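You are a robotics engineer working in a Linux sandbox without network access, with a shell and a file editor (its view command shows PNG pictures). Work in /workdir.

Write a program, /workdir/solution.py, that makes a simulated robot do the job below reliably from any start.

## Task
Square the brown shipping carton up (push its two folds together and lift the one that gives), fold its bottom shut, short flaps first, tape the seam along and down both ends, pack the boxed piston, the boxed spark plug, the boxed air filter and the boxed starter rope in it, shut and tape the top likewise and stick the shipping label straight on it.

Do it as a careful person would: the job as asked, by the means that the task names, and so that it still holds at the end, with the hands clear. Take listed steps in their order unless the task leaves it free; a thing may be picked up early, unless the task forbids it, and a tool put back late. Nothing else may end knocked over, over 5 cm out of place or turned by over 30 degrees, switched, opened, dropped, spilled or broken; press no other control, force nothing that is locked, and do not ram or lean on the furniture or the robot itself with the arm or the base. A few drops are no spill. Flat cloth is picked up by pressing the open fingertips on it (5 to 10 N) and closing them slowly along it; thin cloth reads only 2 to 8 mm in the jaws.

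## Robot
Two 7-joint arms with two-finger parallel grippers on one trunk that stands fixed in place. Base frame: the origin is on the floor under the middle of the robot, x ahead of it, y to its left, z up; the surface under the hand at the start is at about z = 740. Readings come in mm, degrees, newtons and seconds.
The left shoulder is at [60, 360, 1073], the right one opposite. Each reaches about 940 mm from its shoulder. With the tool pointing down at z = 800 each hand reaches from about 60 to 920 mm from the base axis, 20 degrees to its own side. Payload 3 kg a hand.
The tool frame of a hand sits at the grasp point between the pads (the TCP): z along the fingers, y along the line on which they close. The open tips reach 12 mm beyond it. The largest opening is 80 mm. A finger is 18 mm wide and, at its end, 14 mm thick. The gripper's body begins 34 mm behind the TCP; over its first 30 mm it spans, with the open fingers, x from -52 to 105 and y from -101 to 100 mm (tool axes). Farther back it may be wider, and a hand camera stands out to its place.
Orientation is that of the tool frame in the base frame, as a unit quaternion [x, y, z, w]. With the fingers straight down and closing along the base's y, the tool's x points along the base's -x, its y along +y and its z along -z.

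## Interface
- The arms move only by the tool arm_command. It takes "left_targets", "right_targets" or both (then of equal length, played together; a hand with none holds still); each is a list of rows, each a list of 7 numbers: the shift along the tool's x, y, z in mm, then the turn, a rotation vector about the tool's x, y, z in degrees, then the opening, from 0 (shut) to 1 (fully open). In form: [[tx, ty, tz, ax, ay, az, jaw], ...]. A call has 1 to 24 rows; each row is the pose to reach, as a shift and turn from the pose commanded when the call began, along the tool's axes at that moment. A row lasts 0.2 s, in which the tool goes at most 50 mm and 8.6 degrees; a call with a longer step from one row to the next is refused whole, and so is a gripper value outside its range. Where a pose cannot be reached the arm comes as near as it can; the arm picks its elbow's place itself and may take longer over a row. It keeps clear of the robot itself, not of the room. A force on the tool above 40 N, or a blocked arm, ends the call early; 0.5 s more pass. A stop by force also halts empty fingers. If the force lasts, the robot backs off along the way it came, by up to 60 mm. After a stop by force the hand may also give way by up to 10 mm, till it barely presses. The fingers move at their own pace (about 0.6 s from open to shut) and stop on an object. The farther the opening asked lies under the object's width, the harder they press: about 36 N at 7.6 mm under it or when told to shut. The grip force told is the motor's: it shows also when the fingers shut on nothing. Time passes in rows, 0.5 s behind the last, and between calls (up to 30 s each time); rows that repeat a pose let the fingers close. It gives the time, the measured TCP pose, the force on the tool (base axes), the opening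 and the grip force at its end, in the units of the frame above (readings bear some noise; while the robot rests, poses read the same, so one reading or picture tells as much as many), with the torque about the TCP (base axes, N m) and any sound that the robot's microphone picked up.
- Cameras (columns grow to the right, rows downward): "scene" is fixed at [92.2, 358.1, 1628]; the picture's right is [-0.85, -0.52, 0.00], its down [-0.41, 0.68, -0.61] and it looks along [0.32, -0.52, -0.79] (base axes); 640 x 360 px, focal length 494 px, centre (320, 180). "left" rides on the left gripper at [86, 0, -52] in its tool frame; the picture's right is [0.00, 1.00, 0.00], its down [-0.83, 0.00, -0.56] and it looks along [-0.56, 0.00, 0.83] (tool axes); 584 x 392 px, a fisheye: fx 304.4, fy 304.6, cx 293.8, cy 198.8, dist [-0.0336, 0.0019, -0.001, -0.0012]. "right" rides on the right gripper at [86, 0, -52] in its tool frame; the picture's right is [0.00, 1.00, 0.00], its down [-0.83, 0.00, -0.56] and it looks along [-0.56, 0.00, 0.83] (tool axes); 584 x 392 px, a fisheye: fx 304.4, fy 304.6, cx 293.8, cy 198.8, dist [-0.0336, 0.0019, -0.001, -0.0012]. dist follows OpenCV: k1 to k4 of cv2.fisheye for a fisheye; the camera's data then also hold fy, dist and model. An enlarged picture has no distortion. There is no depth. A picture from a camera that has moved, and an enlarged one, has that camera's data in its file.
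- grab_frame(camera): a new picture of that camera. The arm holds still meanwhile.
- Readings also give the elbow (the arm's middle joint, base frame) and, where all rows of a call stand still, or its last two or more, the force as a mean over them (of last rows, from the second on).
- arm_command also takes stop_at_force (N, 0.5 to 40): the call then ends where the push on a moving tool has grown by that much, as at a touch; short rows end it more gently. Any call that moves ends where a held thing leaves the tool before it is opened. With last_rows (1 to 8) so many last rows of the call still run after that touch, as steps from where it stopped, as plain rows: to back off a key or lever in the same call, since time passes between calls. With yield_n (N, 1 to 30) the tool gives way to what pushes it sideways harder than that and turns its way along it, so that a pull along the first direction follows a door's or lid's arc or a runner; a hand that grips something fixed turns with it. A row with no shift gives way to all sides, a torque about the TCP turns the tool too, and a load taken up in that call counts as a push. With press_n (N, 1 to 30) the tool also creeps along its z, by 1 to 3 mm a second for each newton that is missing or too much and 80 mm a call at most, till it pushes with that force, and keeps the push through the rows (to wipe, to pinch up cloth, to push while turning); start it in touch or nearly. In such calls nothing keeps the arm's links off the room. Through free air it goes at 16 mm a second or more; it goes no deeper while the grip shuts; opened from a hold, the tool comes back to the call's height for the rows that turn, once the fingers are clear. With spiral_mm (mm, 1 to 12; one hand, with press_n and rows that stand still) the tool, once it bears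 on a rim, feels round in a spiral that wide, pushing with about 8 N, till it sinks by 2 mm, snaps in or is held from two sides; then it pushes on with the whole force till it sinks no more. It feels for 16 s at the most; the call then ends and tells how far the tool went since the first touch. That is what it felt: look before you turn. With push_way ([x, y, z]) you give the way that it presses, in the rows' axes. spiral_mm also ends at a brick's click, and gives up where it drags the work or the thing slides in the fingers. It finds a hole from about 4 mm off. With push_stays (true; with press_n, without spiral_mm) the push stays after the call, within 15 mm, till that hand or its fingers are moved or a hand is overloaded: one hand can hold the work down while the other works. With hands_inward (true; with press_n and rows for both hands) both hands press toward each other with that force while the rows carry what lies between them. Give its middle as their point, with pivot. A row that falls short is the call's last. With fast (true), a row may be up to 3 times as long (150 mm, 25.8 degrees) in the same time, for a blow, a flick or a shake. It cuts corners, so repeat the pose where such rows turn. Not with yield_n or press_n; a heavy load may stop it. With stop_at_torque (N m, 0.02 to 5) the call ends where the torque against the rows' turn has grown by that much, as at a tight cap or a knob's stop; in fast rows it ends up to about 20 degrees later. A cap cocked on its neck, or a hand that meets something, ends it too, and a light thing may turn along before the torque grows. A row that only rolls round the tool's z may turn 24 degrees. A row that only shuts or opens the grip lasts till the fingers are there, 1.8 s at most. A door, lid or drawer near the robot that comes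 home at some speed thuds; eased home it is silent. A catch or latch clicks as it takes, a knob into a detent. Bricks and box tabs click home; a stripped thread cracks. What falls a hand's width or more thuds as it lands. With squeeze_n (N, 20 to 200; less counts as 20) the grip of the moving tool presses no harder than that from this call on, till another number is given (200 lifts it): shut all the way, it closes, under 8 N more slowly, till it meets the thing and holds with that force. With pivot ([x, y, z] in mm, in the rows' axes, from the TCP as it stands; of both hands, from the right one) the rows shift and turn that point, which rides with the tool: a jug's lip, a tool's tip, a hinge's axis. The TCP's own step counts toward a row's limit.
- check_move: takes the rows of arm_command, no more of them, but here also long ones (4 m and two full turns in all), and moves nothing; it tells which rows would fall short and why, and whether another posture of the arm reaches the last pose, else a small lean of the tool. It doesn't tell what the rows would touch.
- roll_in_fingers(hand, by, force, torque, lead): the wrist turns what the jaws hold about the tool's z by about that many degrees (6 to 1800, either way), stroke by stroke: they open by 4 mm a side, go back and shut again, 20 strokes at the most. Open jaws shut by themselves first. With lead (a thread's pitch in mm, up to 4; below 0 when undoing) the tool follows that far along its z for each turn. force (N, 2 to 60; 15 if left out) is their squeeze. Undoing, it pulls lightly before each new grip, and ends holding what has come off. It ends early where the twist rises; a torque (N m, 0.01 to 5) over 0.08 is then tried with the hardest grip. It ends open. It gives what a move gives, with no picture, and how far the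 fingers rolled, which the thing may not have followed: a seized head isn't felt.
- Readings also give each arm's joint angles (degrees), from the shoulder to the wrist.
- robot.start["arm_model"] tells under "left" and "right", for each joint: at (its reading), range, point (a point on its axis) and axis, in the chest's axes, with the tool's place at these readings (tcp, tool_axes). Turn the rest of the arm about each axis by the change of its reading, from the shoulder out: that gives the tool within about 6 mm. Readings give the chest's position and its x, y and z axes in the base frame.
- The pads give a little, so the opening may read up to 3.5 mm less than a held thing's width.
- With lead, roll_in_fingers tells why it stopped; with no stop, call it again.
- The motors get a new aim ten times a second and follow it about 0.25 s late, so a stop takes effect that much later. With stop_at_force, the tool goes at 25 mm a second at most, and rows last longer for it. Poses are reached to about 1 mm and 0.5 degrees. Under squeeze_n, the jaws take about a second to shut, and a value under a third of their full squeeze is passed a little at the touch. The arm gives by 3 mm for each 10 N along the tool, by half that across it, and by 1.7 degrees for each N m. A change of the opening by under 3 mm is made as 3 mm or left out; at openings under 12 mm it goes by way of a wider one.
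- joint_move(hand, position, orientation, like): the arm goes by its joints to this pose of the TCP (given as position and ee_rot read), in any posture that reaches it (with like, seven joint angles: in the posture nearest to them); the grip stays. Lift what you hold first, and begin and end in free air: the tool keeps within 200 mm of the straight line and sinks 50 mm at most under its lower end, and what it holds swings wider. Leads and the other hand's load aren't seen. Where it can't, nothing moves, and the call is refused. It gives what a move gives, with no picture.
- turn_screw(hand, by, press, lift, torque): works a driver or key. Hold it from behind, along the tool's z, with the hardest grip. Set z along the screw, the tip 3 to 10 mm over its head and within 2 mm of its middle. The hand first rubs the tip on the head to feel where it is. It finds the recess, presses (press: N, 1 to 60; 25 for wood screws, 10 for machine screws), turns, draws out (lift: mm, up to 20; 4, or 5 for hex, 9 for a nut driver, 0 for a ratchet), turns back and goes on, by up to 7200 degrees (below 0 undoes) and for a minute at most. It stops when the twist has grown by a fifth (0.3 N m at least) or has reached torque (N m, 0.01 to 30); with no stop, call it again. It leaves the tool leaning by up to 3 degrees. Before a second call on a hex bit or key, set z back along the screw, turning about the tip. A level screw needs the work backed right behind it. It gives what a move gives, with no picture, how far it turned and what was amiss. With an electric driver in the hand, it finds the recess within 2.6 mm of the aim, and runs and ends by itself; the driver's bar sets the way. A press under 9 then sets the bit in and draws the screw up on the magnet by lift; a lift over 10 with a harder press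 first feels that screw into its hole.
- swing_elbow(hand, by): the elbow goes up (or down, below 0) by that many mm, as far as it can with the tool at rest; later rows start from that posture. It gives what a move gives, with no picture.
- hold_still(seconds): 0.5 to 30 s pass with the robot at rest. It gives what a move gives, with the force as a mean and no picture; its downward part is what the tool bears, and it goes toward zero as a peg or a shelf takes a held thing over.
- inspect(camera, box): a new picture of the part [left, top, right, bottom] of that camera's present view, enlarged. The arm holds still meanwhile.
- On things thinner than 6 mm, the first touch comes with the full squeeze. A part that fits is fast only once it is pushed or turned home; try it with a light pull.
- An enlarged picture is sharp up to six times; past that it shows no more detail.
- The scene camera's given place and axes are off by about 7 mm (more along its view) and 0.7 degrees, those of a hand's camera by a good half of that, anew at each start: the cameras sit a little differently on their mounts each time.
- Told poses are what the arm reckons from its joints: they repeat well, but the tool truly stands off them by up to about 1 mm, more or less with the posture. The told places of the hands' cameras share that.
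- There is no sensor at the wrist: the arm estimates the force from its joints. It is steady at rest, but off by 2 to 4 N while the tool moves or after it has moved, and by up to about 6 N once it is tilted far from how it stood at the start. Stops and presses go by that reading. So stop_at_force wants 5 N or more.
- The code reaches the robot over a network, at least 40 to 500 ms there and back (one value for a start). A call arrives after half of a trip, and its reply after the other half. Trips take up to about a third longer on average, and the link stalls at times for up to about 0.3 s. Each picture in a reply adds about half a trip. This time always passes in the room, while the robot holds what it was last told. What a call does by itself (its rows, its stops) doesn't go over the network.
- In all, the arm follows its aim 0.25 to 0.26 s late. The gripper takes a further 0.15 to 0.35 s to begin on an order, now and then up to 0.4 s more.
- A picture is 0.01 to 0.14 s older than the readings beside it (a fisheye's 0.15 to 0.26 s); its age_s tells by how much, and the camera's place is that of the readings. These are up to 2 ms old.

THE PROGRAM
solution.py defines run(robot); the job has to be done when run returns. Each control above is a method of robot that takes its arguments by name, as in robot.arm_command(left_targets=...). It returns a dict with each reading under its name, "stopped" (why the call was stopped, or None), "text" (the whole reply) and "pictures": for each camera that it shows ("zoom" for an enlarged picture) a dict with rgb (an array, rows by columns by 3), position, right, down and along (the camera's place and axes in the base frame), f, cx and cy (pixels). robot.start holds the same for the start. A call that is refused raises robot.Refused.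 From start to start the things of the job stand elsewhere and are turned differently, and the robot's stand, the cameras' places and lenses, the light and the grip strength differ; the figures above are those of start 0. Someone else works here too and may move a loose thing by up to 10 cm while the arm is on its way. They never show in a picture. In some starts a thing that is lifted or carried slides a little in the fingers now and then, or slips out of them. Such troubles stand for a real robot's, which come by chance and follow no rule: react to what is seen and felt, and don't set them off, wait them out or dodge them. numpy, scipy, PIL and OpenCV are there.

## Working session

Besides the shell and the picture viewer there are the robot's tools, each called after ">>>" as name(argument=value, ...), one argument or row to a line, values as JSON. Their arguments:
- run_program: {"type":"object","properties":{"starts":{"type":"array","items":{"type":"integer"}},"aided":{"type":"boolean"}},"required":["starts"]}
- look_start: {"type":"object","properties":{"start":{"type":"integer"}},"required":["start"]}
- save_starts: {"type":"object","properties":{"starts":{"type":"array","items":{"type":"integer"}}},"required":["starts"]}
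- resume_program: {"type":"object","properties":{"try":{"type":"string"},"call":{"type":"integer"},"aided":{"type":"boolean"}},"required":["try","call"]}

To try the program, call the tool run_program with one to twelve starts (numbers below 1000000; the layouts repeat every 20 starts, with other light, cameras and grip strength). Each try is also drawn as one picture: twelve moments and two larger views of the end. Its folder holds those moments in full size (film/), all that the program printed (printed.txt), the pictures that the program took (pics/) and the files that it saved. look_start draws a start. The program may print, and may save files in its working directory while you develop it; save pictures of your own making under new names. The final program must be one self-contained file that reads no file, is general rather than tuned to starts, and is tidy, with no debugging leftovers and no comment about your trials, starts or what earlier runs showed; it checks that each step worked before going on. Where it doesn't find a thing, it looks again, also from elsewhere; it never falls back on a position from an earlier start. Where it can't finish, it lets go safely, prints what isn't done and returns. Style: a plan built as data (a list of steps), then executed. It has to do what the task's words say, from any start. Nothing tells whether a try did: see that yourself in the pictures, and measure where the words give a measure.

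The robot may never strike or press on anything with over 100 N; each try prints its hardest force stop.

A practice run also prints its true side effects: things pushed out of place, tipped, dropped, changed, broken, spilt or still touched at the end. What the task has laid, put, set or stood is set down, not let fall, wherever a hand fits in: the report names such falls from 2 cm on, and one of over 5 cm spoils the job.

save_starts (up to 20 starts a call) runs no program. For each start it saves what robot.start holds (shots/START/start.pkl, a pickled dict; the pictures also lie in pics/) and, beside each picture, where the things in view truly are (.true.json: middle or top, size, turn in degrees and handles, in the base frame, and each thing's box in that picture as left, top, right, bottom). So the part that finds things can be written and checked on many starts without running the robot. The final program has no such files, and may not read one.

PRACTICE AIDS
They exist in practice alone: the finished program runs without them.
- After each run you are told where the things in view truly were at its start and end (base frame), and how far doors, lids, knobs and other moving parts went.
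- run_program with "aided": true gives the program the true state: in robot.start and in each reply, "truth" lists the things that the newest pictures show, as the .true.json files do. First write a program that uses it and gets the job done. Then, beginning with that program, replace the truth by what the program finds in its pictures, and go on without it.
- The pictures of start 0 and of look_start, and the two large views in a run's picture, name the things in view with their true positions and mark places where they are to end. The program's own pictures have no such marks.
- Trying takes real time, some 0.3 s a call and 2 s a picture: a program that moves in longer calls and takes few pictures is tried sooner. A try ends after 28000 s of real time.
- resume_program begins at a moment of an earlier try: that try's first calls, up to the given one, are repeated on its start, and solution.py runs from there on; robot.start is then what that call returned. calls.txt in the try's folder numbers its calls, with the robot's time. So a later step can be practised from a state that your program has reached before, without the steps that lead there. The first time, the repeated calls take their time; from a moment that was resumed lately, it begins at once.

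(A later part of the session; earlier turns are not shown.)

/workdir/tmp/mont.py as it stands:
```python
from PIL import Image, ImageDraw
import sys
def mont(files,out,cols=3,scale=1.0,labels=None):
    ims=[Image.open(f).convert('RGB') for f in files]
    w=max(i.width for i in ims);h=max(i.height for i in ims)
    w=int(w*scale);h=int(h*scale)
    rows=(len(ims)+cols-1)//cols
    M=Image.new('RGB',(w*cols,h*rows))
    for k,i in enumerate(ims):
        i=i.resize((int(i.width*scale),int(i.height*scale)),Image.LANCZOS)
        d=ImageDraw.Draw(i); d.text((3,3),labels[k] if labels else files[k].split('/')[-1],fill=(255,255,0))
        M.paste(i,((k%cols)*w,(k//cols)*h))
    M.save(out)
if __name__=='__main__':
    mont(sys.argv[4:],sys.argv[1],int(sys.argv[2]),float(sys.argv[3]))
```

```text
truly, at the start (base frame, mm): brown shipping carton middle [370.0, -94.0, 742.0], turned -80.0 degrees; boxed piston middle [415.0, 261.0, 768.0], turned 122.0 degrees; brown shipping carton inside top [326.0, -102.0, 828.0], turned -80.0 degrees; boxed spark plug middle [376.0, 151.0, 753.0], turned -76.0 degrees; boxed air filter middle [515.0, 216.0, 757.0], turned -117.0 degrees; boxed starter rope middle [550.0, 36.0, 755.0], turned -71.0 degrees; shipping label middle [659.0, 170.0, 815.0], turned -106.0 degrees; label feeder middle [684.0, 163.0, 777.0], turned -106.0 degrees; brown shipping carton back top flap middle [492.0, -244.0, 752.0], turned to 0.0 degrees (shut 90.0, open 0.0); brown shipping carton back wall middle [400.0, -261.0, 752.0], turned to 178.0 degrees (shut 90.0, open 0.0); brown shipping carton front top flap middle [462.0, -77.0, 742.0], turned to 0.0 degrees (shut 90.0, open 0.0); carton leaflet middle [842.0, -188.0, 873.0], turned -92.0 degrees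; brown shipping carton left top flap middle [452.0, -43.0, 749.0], turned to 0.0 degrees (shut 90.0, open 0.0); brown shipping carton back bottom flap middle [307.0, -277.0, 752.0], turned to 0.0 degrees (shut 90.0, open 0.0); brown shipping carton left wall middle [364.0, -59.0, 749.0], turned to 2.0 degrees (shut 90.0, open 0.0); red tape gun middle [494.0, -506.0, 769.0], turned 2.0 degrees
truly, at the end (base frame, mm): brown shipping carton middle [554.0, -238.0, 792.0], turned -117.0 degrees; shipping label middle [434.0, -189.0, 845.0], turned 155.0 degrees; red tape gun middle [496.0, -512.0, 769.0], turned 1.0 degrees; brown shipping carton right top flap middle [438.0, -271.0, 838.0], turned to 91.0 degrees (shut 90.0, open 0.0); brown shipping carton right wall middle [420.0, -310.0, 792.0], turned to 87.8 degrees (shut 90.0, open 0.0); brown shipping carton front top flap middle [516.0, -219.0, 843.0], turned to 90.2 degrees (shut 90.0, open 0.0); brown shipping carton back top flap middle [435.0, -185.0, 843.0], turned to 90.2 degrees (shut 90.0, open 0.0)
truly, parts that move: brown shipping carton back top flap turns from 90 (shut) to 0 (open) degrees: 0 at the start, -2 to 90.3 on the way, 90.2 at the end; brown shipping carton back wall turns from 90 (shut) to 0 (open) degrees: 178 at the start, 45 to 178 on the way, 92.2 at the end; brown shipping carton front top flap turns from 90 (shut) to 0 (open) degrees: 0 at the start, -2.3 to 90.3 on the way, 90.2 at the end; brown shipping carton left top flap turns from 90 (shut) to 0 (open) degrees: 0 at the start, -0.3 to 154.5 on the way, 90.2 at the end; brown shipping carton back bottom flap turns from 90 (shut) to 0 (open) degrees: 0 at the start, -1.5 to 90.3 on the way, 90 at the end; brown shipping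 carton left wall turns from 90 (shut) to 0 (open) degrees: 2 at the start, 2 to 135 on the way, 87.8 at the end; brown shipping carton right top flap turns from 90 (shut) to 0 (open) degrees: -0 at the start, -0 to 154.6 on the way, 91 at the end; brown shipping carton right wall turns from 90 (shut) to 0 (open) degrees: 2 at the start, 2 to 88.4 on the way, 87.8 at the end
The carton is packed, taped and labelled.

start 1003: the program ran to its end; ended at 1328 s after 556 calls; force stops 0; side effects: none; picture: runs/103_start1003/film.png
truly, at the start (base frame, mm): brown shipping carton middle [505.0, -54.0, 742.0], turned -82.0 degrees; boxed piston middle [410.0, 161.0, 768.0], turned -121.0 degrees; brown shipping carton inside top [461.0, -61.0, 828.0], turned -82.0 degrees; boxed spark plug middle [430.0, 283.0, 753.0], turned 68.0 degrees; boxed air filter middle [533.0, 198.0, 757.0], turned -176.0 degrees; boxed starter rope middle [553.0, 120.0, 755.0], turned 91.0 degrees; shipping label middle [633.0, 239.0, 815.0], turned -87.0 degrees; brown shipping carton back top flap middle [623.0, -209.0, 752.0], turned to 0.0 degrees (shut 90.0, open 0.0); label feeder middle [659.0, 240.0, 777.0], turned -87.0 degrees; brown shipping carton back wall middle [530.0, -222.0, 752.0], turned to 178.0 degrees (shut 90.0, open 0.0); carton leaflet middle [882.0, -72.0, 873.0], turned -97.0 degrees; brown shipping carton front top flap middle [598.0, -41.0, 742.0], turned to 0.0 degrees (shut 90.0, open 0.0); brown shipping carton left top flap middle [589.0, -7.0, 749.0], turned to 0.0 degrees (shut 90.0, open 0.0); brown shipping carton back bottom flap middle [437.0, -236.0, 752.0], turned to 0.0 degrees (shut 90.0, open 0.0); brown shipping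 carton left wall middle [500.0, -19.0, 749.0], turned to 2.0 degrees (shut 90.0, open 0.0); red tape gun middle [544.0, -456.0, 769.0], turned 2.0 degrees
truly, at the end (base frame, mm): brown shipping carton middle [567.0, -249.0, 792.0], turned -123.0 degrees; shipping label middle [459.0, -179.0, 845.0], turned 146.0 degrees; brown shipping carton right top flap middle [449.0, -269.0, 839.0], turned to 90.4 degrees (shut 90.0, open 0.0); red tape gun middle [547.0, -460.0, 769.0], turned 1.0 degrees; brown shipping carton right wall middle [426.0, -306.0, 792.0], turned to 87.8 degrees (shut 90.0, open 0.0); brown shipping carton front top flap middle [531.0, -225.0, 843.0], turned to 90.2 degrees (shut 90.0, open 0.0); label feeder middle [659.0, 240.0, 777.0], turned -87.0 degrees; brown shipping carton back top flap middle [455.0, -183.0, 843.0], turned to 90.2 degrees (shut 90.0, open 0.0)
truly, parts that move: brown shipping carton back top flap turns from 90 (shut) to 0 (open) degrees: 0 at the start, -3 to 90.3 on the way, 90.2 at the end; brown shipping carton back wall turns from 90 (shut) to 0 (open) degrees: 178 at the start, 45 to 178 on the way, 92.2 at the end; brown shipping carton front top flap turns from 90 (shut) to 0 (open) degrees: 0 at the start, -1.9 to 90.3 on the way, 90.2 at the end; brown shipping carton left top flap turns from 90 (shut) to 0 (open) degrees: 0 at the start, -0.3 to 155 on the way, 91 at the end; brown shipping carton back bottom flap turns from 90 (shut) to 0 (open) degrees: 0 at the start, -1.5 to 90.3 on the way, 90 at the end; brown shipping carton left wall turns from 90 (shut) to 0 (open) degrees: 2 at the start, 2 to 135 on the way, 87.8 at the end; brown shipping carton front bottom flap turns from 90 (shut) to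 0 (open) degrees: 0 at the start, -1.5 to 90.3 on the way, 90 at the end; brown shipping carton left bottom flap turns from 90 (shut) to 0 (open) degrees: 0 at the start, -0.2 to 153.7 on the way, 89.7 at the end
The carton is packed, taped and labelled.

start 1006: the program ran to its end; ended at 1156 s after 566 calls; force stops 0; side effects: none; picture: runs/103_start1006/film.png
truly, at the start (base frame, mm): brown shipping carton middle [477.0, -141.0, 742.0], turned -10.0 degrees; boxed piston middle [421.0, 69.0, 768.0], turned -45.0 degrees; brown shipping carton inside top [469.0, -185.0, 828.0], turned -10.0 degrees; boxed spark plug middle [410.0, 267.0, 753.0], turned -120.0 degrees; boxed air filter middle [545.0, 341.0, 757.0], turned 159.0 degrees; boxed starter rope middle [531.0, 146.0, 755.0], turned -133.0 degrees; shipping label middle [703.0, 159.0, 815.0], turned -86.0 degrees; brown shipping carton left wall middle [443.0, -135.0, 749.0], turned to 2.0 degrees (shut 90.0, open 0.0); brown shipping carton back wall middle [645.0, -172.0, 752.0], turned to 178.0 degrees (shut 90.0, open 0.0); brown shipping carton left bottom flap middle [427.0, -224.0, 749.0], turned to 0.0 degrees (shut 90.0, open 0.0); brown shipping carton front bottom flap middle [461.0, -234.0, 742.0], turned to 0.1 degrees (shut 90.0, open 0.0); brown shipping carton back bottom flap middle [628.0, -264.0, 752.0], turned to 0.0 degrees (shut 90.0, open 0.0); brown shipping carton left top flap middle [459.0, -47.0, 749.0], turned to 0.0 degrees (shut 90.0, open 0.0); brown shipping carton front top flap middle [494.0, -49.0, 742.0], turned to 0.0 degrees (shut 90.0, open 0.0); label feeder middle [729.0, 160.0, 777.0], turned -86.0 degrees; brown shipping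 carton back top flap middle [661.0, -79.0, 752.0], turned to 0.0 degrees (shut 90.0, open 0.0)
truly, at the end (base frame, mm): brown shipping carton middle [569.0, -238.0, 792.0], turned -123.0 degrees; shipping label middle [458.0, -169.0, 845.0], turned 147.0 degrees; red tape gun middle [549.0, -506.0, 769.0], turned 1.0 degrees; brown shipping carton right top flap middle [451.0, -257.0, 839.0], turned to 89.9 degrees (shut 90.0, open 0.0); brown shipping carton right wall middle [428.0, -294.0, 792.0], turned to 87.8 degrees (shut 90.0, open 0.0); brown shipping carton front top flap middle [533.0, -214.0, 843.0], turned to 90.2 degrees (shut 90.0, open 0.0)
truly, parts that move: brown shipping carton left wall turns from 90 (shut) to 0 (open) degrees: 2 at the start, 2 to 135 on the way, 87.8 at the end; brown shipping carton back wall turns from 90 (shut) to 0 (open) degrees: 178 at the start, 45 to 178 on the way, 92.2 at the end; brown shipping carton left bottom flap turns from 90 (shut) to 0 (open) degrees: 0 at the start, -0.2 to 154 on the way, 89.7 at the end; brown shipping carton front bottom flap turns from 90 (shut) to 0 (open) degrees: 0.1 at the start, -1.5 to 90.3 on the way, 90 at the end; brown shipping carton back bottom flap turns from 90 (shut) to 0 (open) degrees: 0 at the start, -1.5 to 90.3 on the way, 90 at the end; brown shipping carton left top flap turns from 90 (shut) to 0 (open) degrees: 0 at the start, -0.4 to 156.3 on the way, 91.5 at the end; brown shipping carton front top flap turns from 90 (shut) to 0 (open) degrees: 0 at the start, -2.4 to 90.3 on the way, 90.2 at the end; brown shipping carton back top flap turns from 90 (shut) to 0 (open) degrees: 0 at the start, -2.8 to 90.3 on the way, 90.2 at the end
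Trying to square the carton up: out of reach.
Trying to square the carton up: the carton does not stay square.
The carton is packed, taped and labelled.

start 1007: the program ran to its end; ended at 1077 s after 540 calls; force stops 0; side effects: none; picture: runs/103_start1007/film.png
truly, at the start (base frame, mm): brown shipping carton middle [630.0, -45.0, 742.0], turned -90.0 degrees; boxed piston middle [482.0, 267.0, 768.0], turned -86.0 degrees; brown shipping carton inside top [585.0, -45.0, 828.0], turned -90.0 degrees; boxed spark plug middle [600.0, 364.0, 753.0], turned -82.0 degrees; boxed air filter middle [566.0, 221.0, 757.0], turned -174.0 degrees; boxed starter rope middle [736.0, 314.0, 755.0], turned 76.0 degrees; shipping label middle [770.0, 200.0, 815.0], turned -90.0 degrees; label feeder middle [796.0, 200.0, 777.0], turned -90.0 degrees; brown shipping carton back bottom flap middle [536.0, -215.0, 752.0], turned to 0.0 degrees (shut 90.0, open 0.0); brown shipping carton back wall middle [630.0, -215.0, 752.0], turned to 178.0 degrees (shut 90.0, open 0.0); brown shipping carton front bottom flap middle [536.0, -45.0, 742.0], turned to 0.0 degrees (shut 90.0, open 0.0); brown shipping carton left bottom flap middle [540.0, -10.0, 749.0], turned to 0.0 degrees (shut 90.0, open 0.0); brown shipping carton left wall middle [630.0, -10.0, 749.0], turned to 2.0 degrees (shut 90.0, open 0.0); brown shipping carton back top flap middle [724.0, -215.0, 752.0], turned to 0.0 degrees (shut 90.0, open 0.0); brown shipping carton front top flap middle [724.0, -45.0, 742.0], turned to 0.0 degrees (shut 90.0, open 0.0); brown shipping carton left top flap middle [720.0, -10.0, 749.0], turned to 0.0 degrees (shut 90.0, open 0.0)
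truly, at the end (base frame, mm): brown shipping carton middle [603.0, -233.0, 792.0], turned -128.0 degrees; shipping label middle [500.0, -156.0, 845.0], turned 142.0 degrees; brown shipping carton right top flap middle [483.0, -243.0, 839.0], turned to 90.5 degrees (shut 90.0, open 0.0); brown shipping carton right wall middle [457.0, -278.0, 792.0], turned to 87.8 degrees (shut 90.0, open 0.0); red tape gun middle [652.0, -460.0, 769.0], turned 1.0 degrees; brown shipping carton front top flap middle [569.0, -206.0, 843.0], turned to 90.2 degrees (shut 90.0, open 0.0)
truly, parts that move: brown shipping carton back bottom flap turns from 90 (shut) to 0 (open) degrees: 0 at the start, -1.5 to 90.3 on the way, 90 at the end; brown shipping carton back wall turns from 90 (shut) to 0 (open) degrees: 178 at the start, 45 to 178 on the way, 92.2 at the end; brown shipping carton front bottom flap turns from 90 (shut) to 0 (open) degrees: 0 at the start, -1.5 to 90.3 on the way, 90 at the end; brown shipping carton left bottom flap turns from 90 (shut) to 0 (open) degrees: 0 at the start, -0.2 to 163.4 on the way, 89.7 at the end; brown shipping carton left wall turns from 90 (shut) to 0 (open) degrees: 2 at the start, 2 to 135 on the way, 87.8 at the end; brown shipping carton back top flap turns from 90 (shut) to 0 (open) degrees: 0 at the start, -3.3 to 90.3 on the way, 90.2 at the end; brown shipping carton front top flap turns from 90 (shut) to 0 (open) degrees: 0 at the start, -2 to 90.3 on the way, 90.2 at the end; brown shipping carton left top flap turns from 90 (shut) to 0 (open) degrees: 0 at the start, -0.5 to 156.4 on the way, 91.5 at the end
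The carton is packed, taped and labelled.

start 1009: the program ran to its end; ended at 1134 s after 542 calls; force stops 0; side effects: none; picture: runs/103_start1009/film.png
truly, at the start (base frame, mm): brown shipping carton middle [602.0, -98.0, 742.0], turned -119.0 degrees; boxed piston middle [660.0, 317.0, 768.0], turned 73.0 degrees; brown shipping carton inside top [563.0, -77.0, 828.0], turned -119.0 degrees; boxed spark plug middle [414.0, 133.0, 753.0], turned -85.0 degrees; boxed air filter middle [653.0, 166.0, 757.0], turned -174.0 degrees; boxed starter rope middle [535.0, 155.0, 755.0], turned 61.0 degrees; shipping label middle [796.0, 69.0, 815.0], turned -52.0 degrees; brown shipping carton back top flap middle [603.0, -293.0, 752.0], turned to 0.0 degrees (shut 90.0, open 0.0); brown shipping carton back wall middle [520.0, -247.0, 752.0], turned to 178.0 degrees (shut 90.0, open 0.0); brown shipping carton front top flap middle [685.0, -144.0, 742.0], turned to 0.0 degrees (shut 90.0, open 0.0); brown shipping carton left top flap middle [698.0, -111.0, 749.0], turned to 0.0 degrees (shut 90.0, open 0.0); brown shipping carton back bottom flap middle [438.0, -202.0, 752.0], turned to 0.0 degrees (shut 90.0, open 0.0); brown shipping carton left wall middle [619.0, -68.0, 749.0], turned to 2.0 degrees (shut 90.0, open 0.0); red tape gun middle [594.0, -506.0, 769.0], turned 2.0 degrees; brown shipping carton right bottom flap middle [425.0, -235.0, 745.0], turned to -0.0 degrees (shut 90.0, open 0.0); carton leaflet middle [943.0, -296.0, 873.0], turned -93.0 degrees
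truly, at the end (base frame, mm): brown shipping carton middle [586.0, -236.0, 792.0], turned -126.0 degrees; shipping label middle [479.0, -163.0, 845.0], turned 145.0 degrees; brown shipping carton right top flap middle [466.0, -250.0, 839.0], turned to 89.9 degrees (shut 90.0, open 0.0); red tape gun middle [600.0, -512.0, 769.0], turned 1.0 degrees; brown shipping carton right wall middle [442.0, -286.0, 792.0], turned to 87.8 degrees (shut 90.0, open 0.0); brown shipping carton front top flap middle [551.0, -210.0, 843.0], turned to 90.2 degrees (shut 90.0, open 0.0)
truly, parts that move: brown shipping carton back top flap turns from 90 (shut) to 0 (open) degrees: 0 at the start, -2.8 to 90.3 on the way, 90.2 at the end; brown shipping carton back wall turns from 90 (shut) to 0 (open) degrees: 178 at the start, 45 to 178 on the way, 92.2 at the end; brown shipping carton front top flap turns from 90 (shut) to 0 (open) degrees: 0 at the start, -2.4 to 90.3 on the way, 90.2 at the end; brown shipping carton left top flap turns from 90 (shut) to 0 (open) degrees: 0 at the start, -0.2 to 154.2 on the way, 90.3 at the end; brown shipping carton back bottom flap turns from 90 (shut) to 0 (open) degrees: 0 at the start, -1.4 to 90.3 on the way, 90 at the end; brown shipping carton left wall turns from 90 (shut) to 0 (open) degrees: 2 at the start, 2 to 135 on the way, 87.8 at the end; brown shipping carton right bottom flap turns from 90 (shut) to 0 (open) degrees: -0 at the start, -0 to 157.4 on the way, 89.7 at the end; brown shipping carton front bottom flap turns from 90 (shut) to 0 (open) degrees: 0 at the start, -1.5 to 90.3 on the way, 90 at the end
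The carton is packed, taped and labelled.

start 1010: the program ran to its end; ended at 1218 s after 527 calls; force stops 0; side effects: none; picture: runs/103_start1010/film.png
truly, at the start (base frame, mm): brown shipping carton middle [494.0, -84.0, 742.0], turned -102.0 degrees; boxed piston middle [482.0, 272.0, 768.0], turned 89.0 degrees; brown shipping carton inside top [451.0, -74.0, 828.0], turned -102.0 degrees; boxed spark plug middle [484.0, 361.0, 753.0], turned -106.0 degrees; boxed air filter middle [555.0, 142.0, 757.0], turned 74.0 degrees; boxed starter rope middle [447.0, 157.0, 755.0], turned -144.0 degrees; shipping label middle [736.0, 58.0, 815.0], turned -90.0 degrees; brown shipping carton left top flap middle [590.0, -69.0, 749.0], turned to 0.0 degrees (shut 90.0, open 0.0); brown shipping carton front top flap middle [586.0, -104.0, 742.0], turned to 0.0 degrees (shut 90.0, open 0.0); brown shipping carton left wall middle [502.0, -49.0, 749.0], turned to 2.0 degrees (shut 90.0, open 0.0); brown shipping carton back top flap middle [549.0, -270.0, 752.0], turned to 0.0 degrees (shut 90.0, open 0.0); brown shipping carton back wall middle [458.0, -250.0, 752.0], turned to 178.0 degrees (shut 90.0, open 0.0); carton leaflet middle [827.0, -257.0, 873.0], turned -86.0 degrees; brown shipping carton right top flap middle [538.0, -303.0, 745.0], turned to -0.0 degrees (shut 90.0, open 0.0); brown shipping carton left bottom flap middle [414.0, -30.0, 749.0], turned to 0.0 degrees (shut 90.0, open 0.0); brown shipping carton right wall middle [450.0, -284.0, 745.0], turned to 2.0 degrees (shut 90.0, open 0.0)
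truly, at the end (base frame, mm): brown shipping carton middle [568.0, -243.0, 792.0], turned -123.0 degrees; shipping label middle [457.0, -171.0, 845.0], turned 148.0 degrees; red tape gun middle [547.0, -507.0, 769.0], turned 1.0 degrees; brown shipping carton right top flap middle [449.0, -262.0, 839.0], turned to 89.9 degrees (shut 90.0, open 0.0); brown shipping carton right wall middle [427.0, -299.0, 792.0], turned to 87.8 degrees (shut 90.0, open 0.0); brown shipping carton front top flap middle [532.0, -219.0, 843.0], turned to 90.2 degrees (shut 90.0, open 0.0); brown shipping carton back top flap middle [456.0, -176.0, 843.0], turned to 90.2 degrees (shut 90.0, open 0.0)
truly, parts that move: brown shipping carton left top flap turns from 90 (shut) to 0 (open) degrees: 0 at the start, -0.3 to 155.7 on the way, 91.5 at the end; brown shipping carton front top flap turns from 90 (shut) to 0 (open) degrees: 0 at the start, -2.7 to 90.3 on the way, 90.2 at the end; brown shipping carton left wall turns from 90 (shut) to 0 (open) degrees: 2 at the start, 2 to 135 on the way, 87.8 at the end; brown shipping carton back top flap turns from 90 (shut) to 0 (open) degrees: 0 at the start, -3.8 to 90.3 on the way, 90.2 at the end; brown shipping carton back wall turns from 90 (shut) to 0 (open) degrees: 178 at the start, 45 to 178 on the way, 92.2 at the end; brown shipping carton right top flap turns from 90 (shut) to 0 (open) degrees: -0 at the start, -0 to 153 on the way, 89.9 at the end; brown shipping carton left bottom flap turns from 90 (shut) to 0 (open) degrees: 0 at the start, -0.1 to 155.7 on the way, 89.7 at the end; brown shipping carton right wall turns from 90 (shut) to 0 (open) degrees: 2 at the start, 2 to 135 on the way, 87.8 at the end
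The carton is packed, taped and labelled.

start 1014: the program ran to its end; ended at 1433 s after 670 calls; force stops 0; side effects: none; picture: runs/103_start1014/film.png
truly, at the start (base frame, mm): brown shipping carton middle [669.0, -99.0, 742.0], turned -94.0 degrees; boxed piston middle [445.0, 160.0, 768.0], turned 167.0 degrees; brown shipping carton inside top [625.0, -96.0, 828.0], turned -94.0 degrees; boxed spark plug middle [452.0, 254.0, 753.0], turned 89.0 degrees; boxed air filter middle [567.0, 220.0, 757.0], turned -159.0 degrees; boxed starter rope middle [549.0, 108.0, 755.0], turned 12.0 degrees; shipping label middle [741.0, 195.0, 815.0], turned -64.0 degrees; brown shipping carton back bottom flap middle [564.0, -263.0, 752.0], turned to 0.0 degrees (shut 90.0, open 0.0); brown shipping carton back wall middle [658.0, -269.0, 752.0], turned to 178.0 degrees (shut 90.0, open 0.0); brown shipping carton front bottom flap middle [576.0, -93.0, 742.0], turned to 0.0 degrees (shut 90.0, open 0.0); brown shipping carton left bottom flap middle [582.0, -58.0, 749.0], turned to 0.0 degrees (shut 90.0, open 0.0); brown shipping carton left wall middle [672.0, -64.0, 749.0], turned to 2.0 degrees (shut 90.0, open 0.0); label feeder middle [765.0, 207.0, 777.0], turned -64.0 degrees; brown shipping carton back top flap middle [752.0, -275.0, 752.0], turned to 0.0 degrees (shut 90.0, open 0.0); brown shipping carton front top flap middle [763.0, -106.0, 742.0], turned to 0.0 degrees (shut 90.0, open 0.0); brown shipping carton left top flap middle [762.0, -70.0, 749.0], turned to 0.0 degrees (shut 90.0, open 0.0)
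truly, at the end (base frame, mm): brown shipping carton middle [588.0, -235.0, 792.0], turned -125.0 degrees; shipping label middle [478.0, -168.0, 845.0], turned 145.0 degrees; brown shipping carton right top flap middle [468.0, -251.0, 838.0], turned to 91.5 degrees (shut 90.0, open 0.0); brown shipping carton right wall middle [445.0, -288.0, 792.0], turned to 87.8 degrees (shut 90.0, open 0.0); red tape gun middle [600.0, -509.0, 769.0], turned 0.0 degrees; brown shipping carton front top flap middle [552.0, -210.0, 843.0], turned to 90.2 degrees (shut 90.0, open 0.0)
truly, parts that move: brown shipping carton back bottom flap turns from 90 (shut) to 0 (open) degrees: 0 at the start, -1.5 to 90.3 on the way, 90 at the end; brown shipping carton back wall turns from 90 (shut) to 0 (open) degrees: 178 at the start, 45 to 178 on the way, 92.2 at the end; brown shipping carton front bottom flap turns from 90 (shut) to 0 (open) degrees: 0 at the start, -1.6 to 90.3 on the way, 90 at the end; brown shipping carton left bottom flap turns from 90 (shut) to 0 (open) degrees: 0 at the start, -0.2 to 154.6 on the way, 89.7 at the end; brown shipping carton left wall turns from 90 (shut) to 0 (open) degrees: 2 at the start, 2 to 135 on the way, 87.8 at the end; brown shipping carton back top flap turns from 90 (shut) to 0 (open) degrees: 0 at the start, -3 to 90.3 on the way, 90.2 at the end; brown shipping carton front top flap turns from 90 (shut) to 0 (open) degrees: 0 at the start, -2.7 to 90.3 on the way, 90.2 at the end; brown shipping carton left top flap turns from 90 (shut) to 0 (open) degrees: 0 at the start, -0.2 to 156.6 on the way, 92.3 at the end
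Trying to tape the bottom: stopped in row 17 (right hand): the held thing left the tool; the commanded pose is now the measured one.
Trying to tape the bottom: the seam is not taped.
Trying to tape the bottom: stopped in row 13 (right hand): the held thing left the tool; the commanded pose is now the measured one.
Trying to tape the bottom: the seam is not taped.
The carton is packed, taped and labelled.

start 1017: the program ran to its end; ended at 1096 s after 542 calls; force stops 0; side effects: none; picture: runs/103_start1017/film.png
truly, at the start (base frame, mm): brown shipping carton middle [485.0, -92.0, 742.0], turned -84.0 degrees; boxed piston middle [475.0, 125.0, 768.0], turned -27.0 degrees; brown shipping carton inside top [441.0, -97.0, 828.0], turned -84.0 degrees; boxed spark plug middle [471.0, 299.0, 753.0], turned -166.0 degrees; boxed air filter middle [579.0, 263.0, 757.0], turned 88.0 degrees; boxed starter rope middle [575.0, 132.0, 755.0], turned 79.0 degrees; shipping label middle [706.0, 104.0, 815.0], turned -102.0 degrees; brown shipping carton back top flap middle [596.0, -251.0, 752.0], turned to 0.0 degrees (shut 90.0, open 0.0); brown shipping carton front top flap middle [578.0, -82.0, 742.0], turned to 0.0 degrees (shut 90.0, open 0.0); brown shipping carton left top flap middle [571.0, -47.0, 749.0], turned to 0.0 degrees (shut 90.0, open 0.0); brown shipping carton back wall middle [503.0, -261.0, 752.0], turned to 178.0 degrees (shut 90.0, open 0.0); brown shipping carton left wall middle [481.0, -57.0, 749.0], turned to 2.0 degrees (shut 90.0, open 0.0); brown shipping carton right wall middle [507.0, -296.0, 745.0], turned to 2.0 degrees (shut 90.0, open 0.0); brown shipping carton back bottom flap middle [410.0, -271.0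, 752.0], turned to 0.0 degrees (shut 90.0, open 0.0); carton leaflet middle [890.0, -275.0, 873.0], turned -88.0 degrees; brown shipping carton front bottom flap middle [392.0, -102.0, 742.0], turned to 0.0 degrees (shut 90.0, open 0.0)
truly, at the end (base frame, mm): brown shipping carton middle [583.0, -234.0, 792.0], turned -125.0 degrees; shipping label middle [474.0, -162.0, 845.0], turned 144.0 degrees; brown shipping carton right top flap middle [463.0, -251.0, 839.0], turned to 90.0 degrees (shut 90.0, open 0.0); red tape gun middle [597.0, -510.0, 769.0], turned 1.0 degrees; brown shipping carton right wall middle [440.0, -287.0, 792.0], turned to 87.8 degrees (shut 90.0, open 0.0); brown shipping carton front top flap middle [547.0, -209.0, 843.0], turned to 90.2 degrees (shut 90.0, open 0.0)
truly, parts that move: brown shipping carton back top flap turns from 90 (shut) to 0 (open) degrees: 0 at the start, -3 to 90.3 on the way, 90.2 at the end; brown shipping carton front top flap turns from 90 (shut) to 0 (open) degrees: 0 at the start, -1.9 to 90.3 on the way, 90.2 at the end; brown shipping carton left top flap turns from 90 (shut) to 0 (open) degrees: 0 at the start, -0.3 to 156 on the way, 91.5 at the end; brown shipping carton back wall turns from 90 (shut) to 0 (open) degrees: 178 at the start, 45 to 178 on the way, 92.2 at the end; brown shipping carton left wall turns from 90 (shut) to 0 (open) degrees: 2 at the start, 2 to 135 on the way, 87.8 at the end; brown shipping carton right wall turns from 90 (shut) to 0 (open) degrees: 2 at the start, 2 to 135 on the way, 87.8 at the end; brown shipping carton back bottom flap turns from 90 (shut) to 0 (open) degrees: 0 at the start, -1.4 to 90.3 on the way, 90 at the end; brown shipping carton front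 bottom flap turns from 90 (shut) to 0 (open) degrees: 0 at the start, -1.5 to 90.3 on the way, 90 at the end
The carton is packed, taped and labelled.

start 1011: the program ran to its end; ended at 994 s after 480 calls; force stops 4, the hardest at 71 N; side effects: parcel gun is still touched; parcel front top is still touched; picture: runs/103_start1011/film.png
truly, at the start (base frame, mm): brown shipping carton middle [543.0, 16.0, 742.0], turned -73.0 degrees; boxed piston middle [728.0, 46.0, 768.0], turned 156.0 degrees; brown shipping carton inside top [500.0, 3.0, 828.0], turned -73.0 degrees; boxed spark plug middle [396.0, 196.0, 753.0], turned -42.0 degrees; boxed air filter middle [530.0, 336.0, 757.0], turned -47.0 degrees; boxed starter rope middle [552.0, 210.0, 755.0], turned -86.0 degrees; shipping label middle [665.0, 265.0, 815.0], turned -100.0 degrees; label feeder middle [691.0, 260.0, 777.0], turned -100.0 degrees; brown shipping carton front bottom flap middle [453.0, -12.0, 742.0], turned to 0.0 degrees (shut 90.0, open 0.0); brown shipping carton left bottom flap middle [446.0, 23.0, 749.0], turned to 0.0 degrees (shut 90.0, open 0.0); brown shipping carton back bottom flap middle [502.0, -174.0, 752.0], turned to 0.0 degrees (shut 90.0, open 0.0); brown shipping carton left wall middle [532.0, 49.0, 749.0], turned to 2.0 degrees (shut 90.0, open 0.0); brown shipping carton back wall middle [592.0, -147.0, 752.0], turned to 178.0 degrees (shut 90.0, open 0.0); brown shipping carton front top flap middle [632.0, 43.0, 742.0], turned to 0.0 degrees (shut 90.0, open 0.0); brown shipping carton left top flap middle [618.0, 75.0, 749.0], turned to 0.0 degrees (shut 90.0, open 0.0); brown shipping carton back top flap middle [682.0,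 -120.0, 752.0], turned to 0.0 degrees (shut 90.0, open 0.0)
truly, at the end (base frame, mm): brown shipping carton middle [546.0, -286.0, 792.0], turned -116.0 degrees; boxed air filter middle [505.0, -265.0, 786.0], turned -28.0 degrees; boxed starter rope middle [437.0, -228.0, 816.0], turned 61.0 degrees; shipping label middle [665.0, 265.0, 815.0], turned -100.0 degrees; brown shipping carton right top flap middle [431.0, -320.0, 839.0], turned to 90.0 degrees (shut 90.0, open 0.0); red tape gun middle [638.0, -407.0, 797.0], turned 1.0 degrees; brown shipping carton front top flap middle [509.0, -267.0, 854.0], turned to 74.6 degrees (shut 90.0, open 0.0); brown shipping carton front bottom flap middle [508.0, -266.0, 742.0], turned to 90.0 degrees (shut 90.0, open 0.0); brown shipping carton back top flap middle [419.0, -229.0, 870.0], turned to 51.9 degrees (shut 90.0, open 0.0); brown shipping carton back wall middle [388.0, -214.0, 792.0], turned to 92.1 degrees (shut 90.0, open 0.0); brown shipping carton left top flap middle [503.0, -180.0, 839.0], turned to 90.0 degrees (shut 90.0, open 0.0); brown shipping carton left wall middle [521.0, -141.0, 792.0], turned to 87.9 degrees (shut 90.0, open 0.0); label feeder middle [691.0, 260.0, 777.0], turned -100.0 degrees
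truly, parts that move: brown shipping carton front bottom flap turns from 90 (shut) to 0 (open) degrees: 0 at the start, -1.7 to 90.3 on the way, 90 at the end; brown shipping carton left bottom flap turns from 90 (shut) to 0 (open) degrees: 0 at the start, 0 to 158.2 on the way, 89.7 at the end; brown shipping carton back bottom flap turns from 90 (shut) to 0 (open) degrees: 0 at the start, -1.5 to 90.3 on the way, 90 at the end; brown shipping carton left wall turns from 90 (shut) to 0 (open) degrees: 2 at the start, 2 to 135 on the way, 87.9 at the end; brown shipping carton back wall turns from 90 (shut) to 0 (open) degrees: 178 at the start, 45 to 178 on the way, 92.1 at the end; brown shipping carton front top flap turns from 90 (shut) to 0 (open) degrees: 0 at the start, -2.8 to 88.7 on the way, 74.6 at the end; brown shipping carton left top flap turns from 90 (shut) to 0 (open) degrees: 0 at the start, -0.5 to 154.2 on the way, 90 at the end; brown shipping carton back top flap turns from 90 (shut) to 0 (open) degrees: 0 at the start, -3.6 to 89.3 on the way, 51.9 at the end
Trying to pack the air filter: stopped in row 5 (left hand): the held thing left the tool; the commanded pose is now the measured one.
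Trying to pack the air filter: the air filter is not in the carton.
Trying to tape the top: the tape gun has slid in the hand.
A hand is hindered: stopped in row 20 (right hand): the force on the tool passed its limit at 44 N (the readings are from after the stop); the commanded pose is now the measured one.
A hand is hindered: stopped in row 20 (right hand): the force on the tool passed its limit at 40 N (the readings are from after the stop); the commanded pose is now the measured one.
A hand is hindered: stopped in row 20 (right hand): the force on the tool passed its limit at 71 N (the readings are from after the stop); the commanded pose is now the measured one.
A hand is hindered: stopped in row 20 (right hand): the force on the tool passed its limit at 42 N (the readings are from after the stop); the commanded pose is now the measured one.
Not done: tape the top; have the tape gun back in its place; lay the label on; press the label down; clear the hands.
```

```bash
cd /workdir; cp -r src tmp/src_103; cp solution.py tmp/sol_103.py; cat runs/103_start1011/printed.txt; tail -30 runs/103_start1011/calls.txt; ls runs/103_start1011/pics | tail -20
```

```text
Trying to pack the air filter: stopped in row 5 (left hand): the held thing left the tool; the commanded pose is now the measured one.
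Trying to pack the air filter: the air filter is not in the carton.
Trying to tape the top: the tape gun has slid in the hand.
A hand is hindered: stopped in row 20 (right hand): the force on the tool passed its limit at 44 N (the readings are from after the stop); the commanded pose is now the measured one.
A hand is hindered: stopped in row 20 (right hand): the force on the tool passed its limit at 40 N (the readings are from after the stop); the commanded pose is now the measured one.
A hand is hindered: stopped in row 20 (right hand): the force on the tool passed its limit at 71 N (the readings are from after the stop); the commanded pose is now the measured one.
A hand is hindered: stopped in row 20 (right hand): the force on the tool passed its limit at 42 N (the readings are from after the stop); the commanded pose is now the measured one.
Not done: tape the top; have the tape gun back in its place; lay the label on; press the label down; clear the hands.
451 917.5 s grab_frame
452 919.2 s arm_command
453 923.9 s arm_command
454 927.5 s joint_move
455 932.1 s arm_command
456 932.2 s grab_frame
457 933.7 s arm_command
458 935.5 s arm_command
459 936.7 s arm_command
460 940.2 s arm_command
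461 943.6 s arm_command
462 948.2 s arm_command
463 949.7 s arm_command
464 951.6 s arm_command
465 954.6 s arm_command
466 957.4 s arm_command
467 958.4 s arm_command
468 963.2 s arm_command
469 964.7 s arm_command
470 966.5 s arm_command
471 969.7 s arm_command
472 972.6 s arm_command
473 973.6 s arm_command
474 978.3 s arm_command
475 979.8 s arm_command
476 981.6 s arm_command
477 985.0 s arm_command
478 987.8 s arm_command
479 988.8 s arm_command
480 993.6 s arm_command
423_right.json
423_right.png
444_right.json
444_right.png
463_right.json
463_right.png
475_right.json
475_right.png
488_right.json
488_right.png
491_right.json
491_right.png
494_right.json
494_right.png
499_right.json
499_right.png
504_right.json
504_right.png
509_right.json
509_right.png
```

View /workdir/runs/103_start1011/film.png

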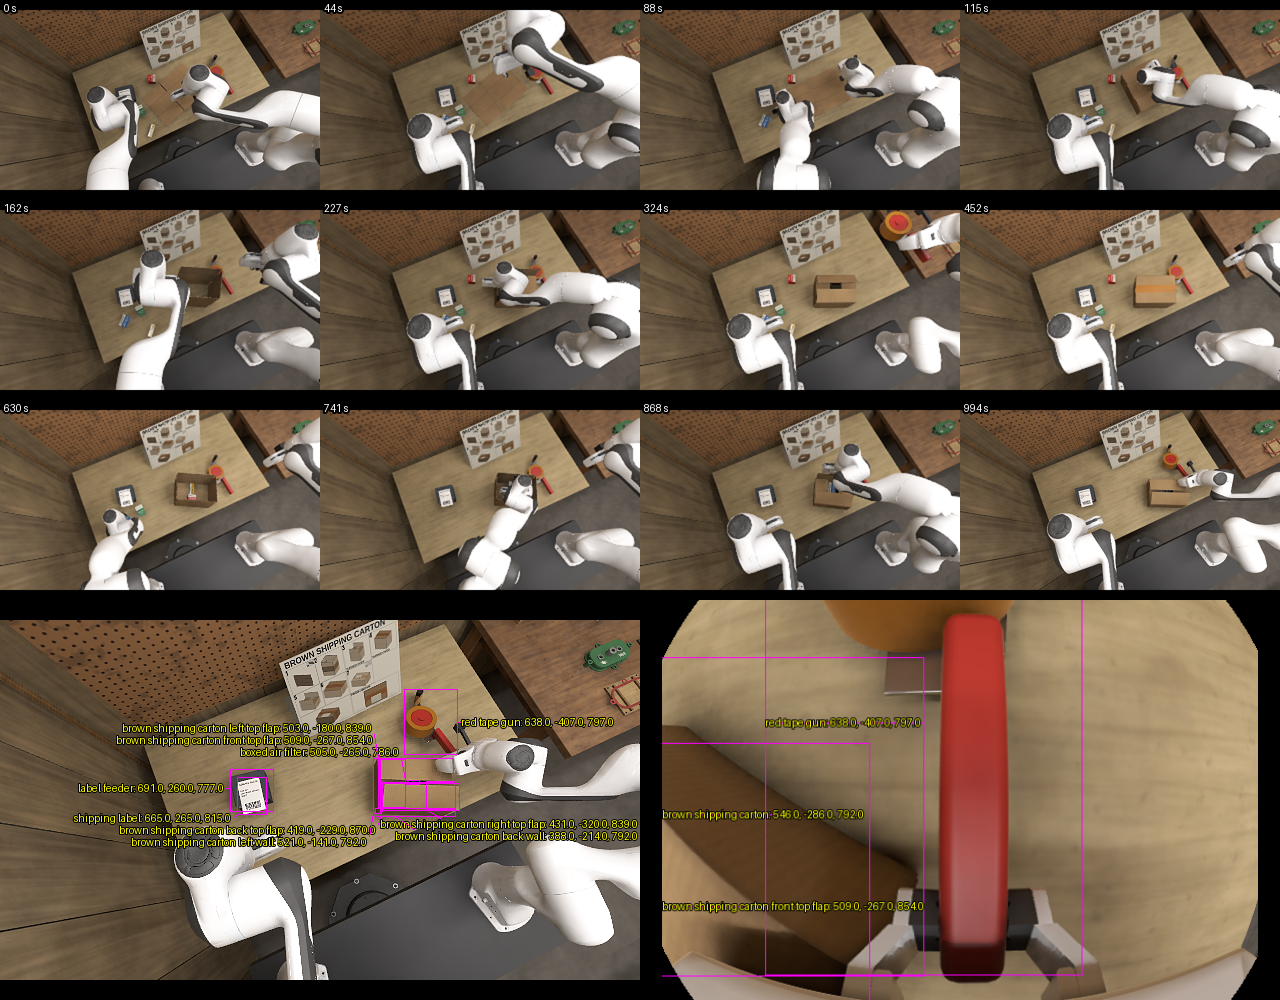

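```bash
cd /workdir; ls runs/103_start1011/pics/*.png | tail -14; python3 tmp/mont.py tmp/a.png 3 0.7 $(ls runs/103_start1011/pics/*.png | tail -12); sed -n '425,462p' runs/103_start1011/calls.txt
```

```text
runs/103_start1011/pics/376_left.png
runs/103_start1011/pics/395_right.png
runs/103_start1011/pics/399_left.png
runs/103_start1011/pics/403_left.png
runs/103_start1011/pics/423_right.png
runs/103_start1011/pics/444_right.png
runs/103_start1011/pics/463_right.png
runs/103_start1011/pics/475_right.png
runs/103_start1011/pics/488_right.png
runs/103_start1011/pics/491_right.png
runs/103_start1011/pics/494_right.png
runs/103_start1011/pics/499_right.png
runs/103_start1011/pics/504_right.png
runs/103_start1011/pics/509_right.png
425 864.0 s arm_command
426 865.6 s arm_command
427 866.8 s arm_command
428 868.0 s arm_command
429 870.8 s arm_command
430 874.2 s arm_command
431 881.9 s hold_still
432 884.3 s arm_command
433 885.9 s arm_command
434 887.8 s arm_command
435 888.9 s hold_still
436 889.0 s grab_frame
437 890.7 s arm_command
438 891.8 s hold_still
439 892.0 s grab_frame
440 895.1 s arm_command
441 896.2 s hold_still
442 896.3 s grab_frame
443 903.9 s joint_move
444 905.2 s arm_command
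445 909.4 s arm_command
446 910.5 s hold_still
447 910.6 s grab_frame
448 913.2 s arm_command
449 915.2 s arm_command
450 917.4 s arm_command
451 917.5 s grab_frame
452 919.2 s arm_command
453 923.9 s arm_command
454 927.5 s joint_move
455 932.1 s arm_command
456 932.2 s grab_frame
457 933.7 s arm_command
458 935.5 s arm_command
459 936.7 s arm_command
460 940.2 s arm_command
461 943.6 s arm_command
462 948.2 s arm_command
```

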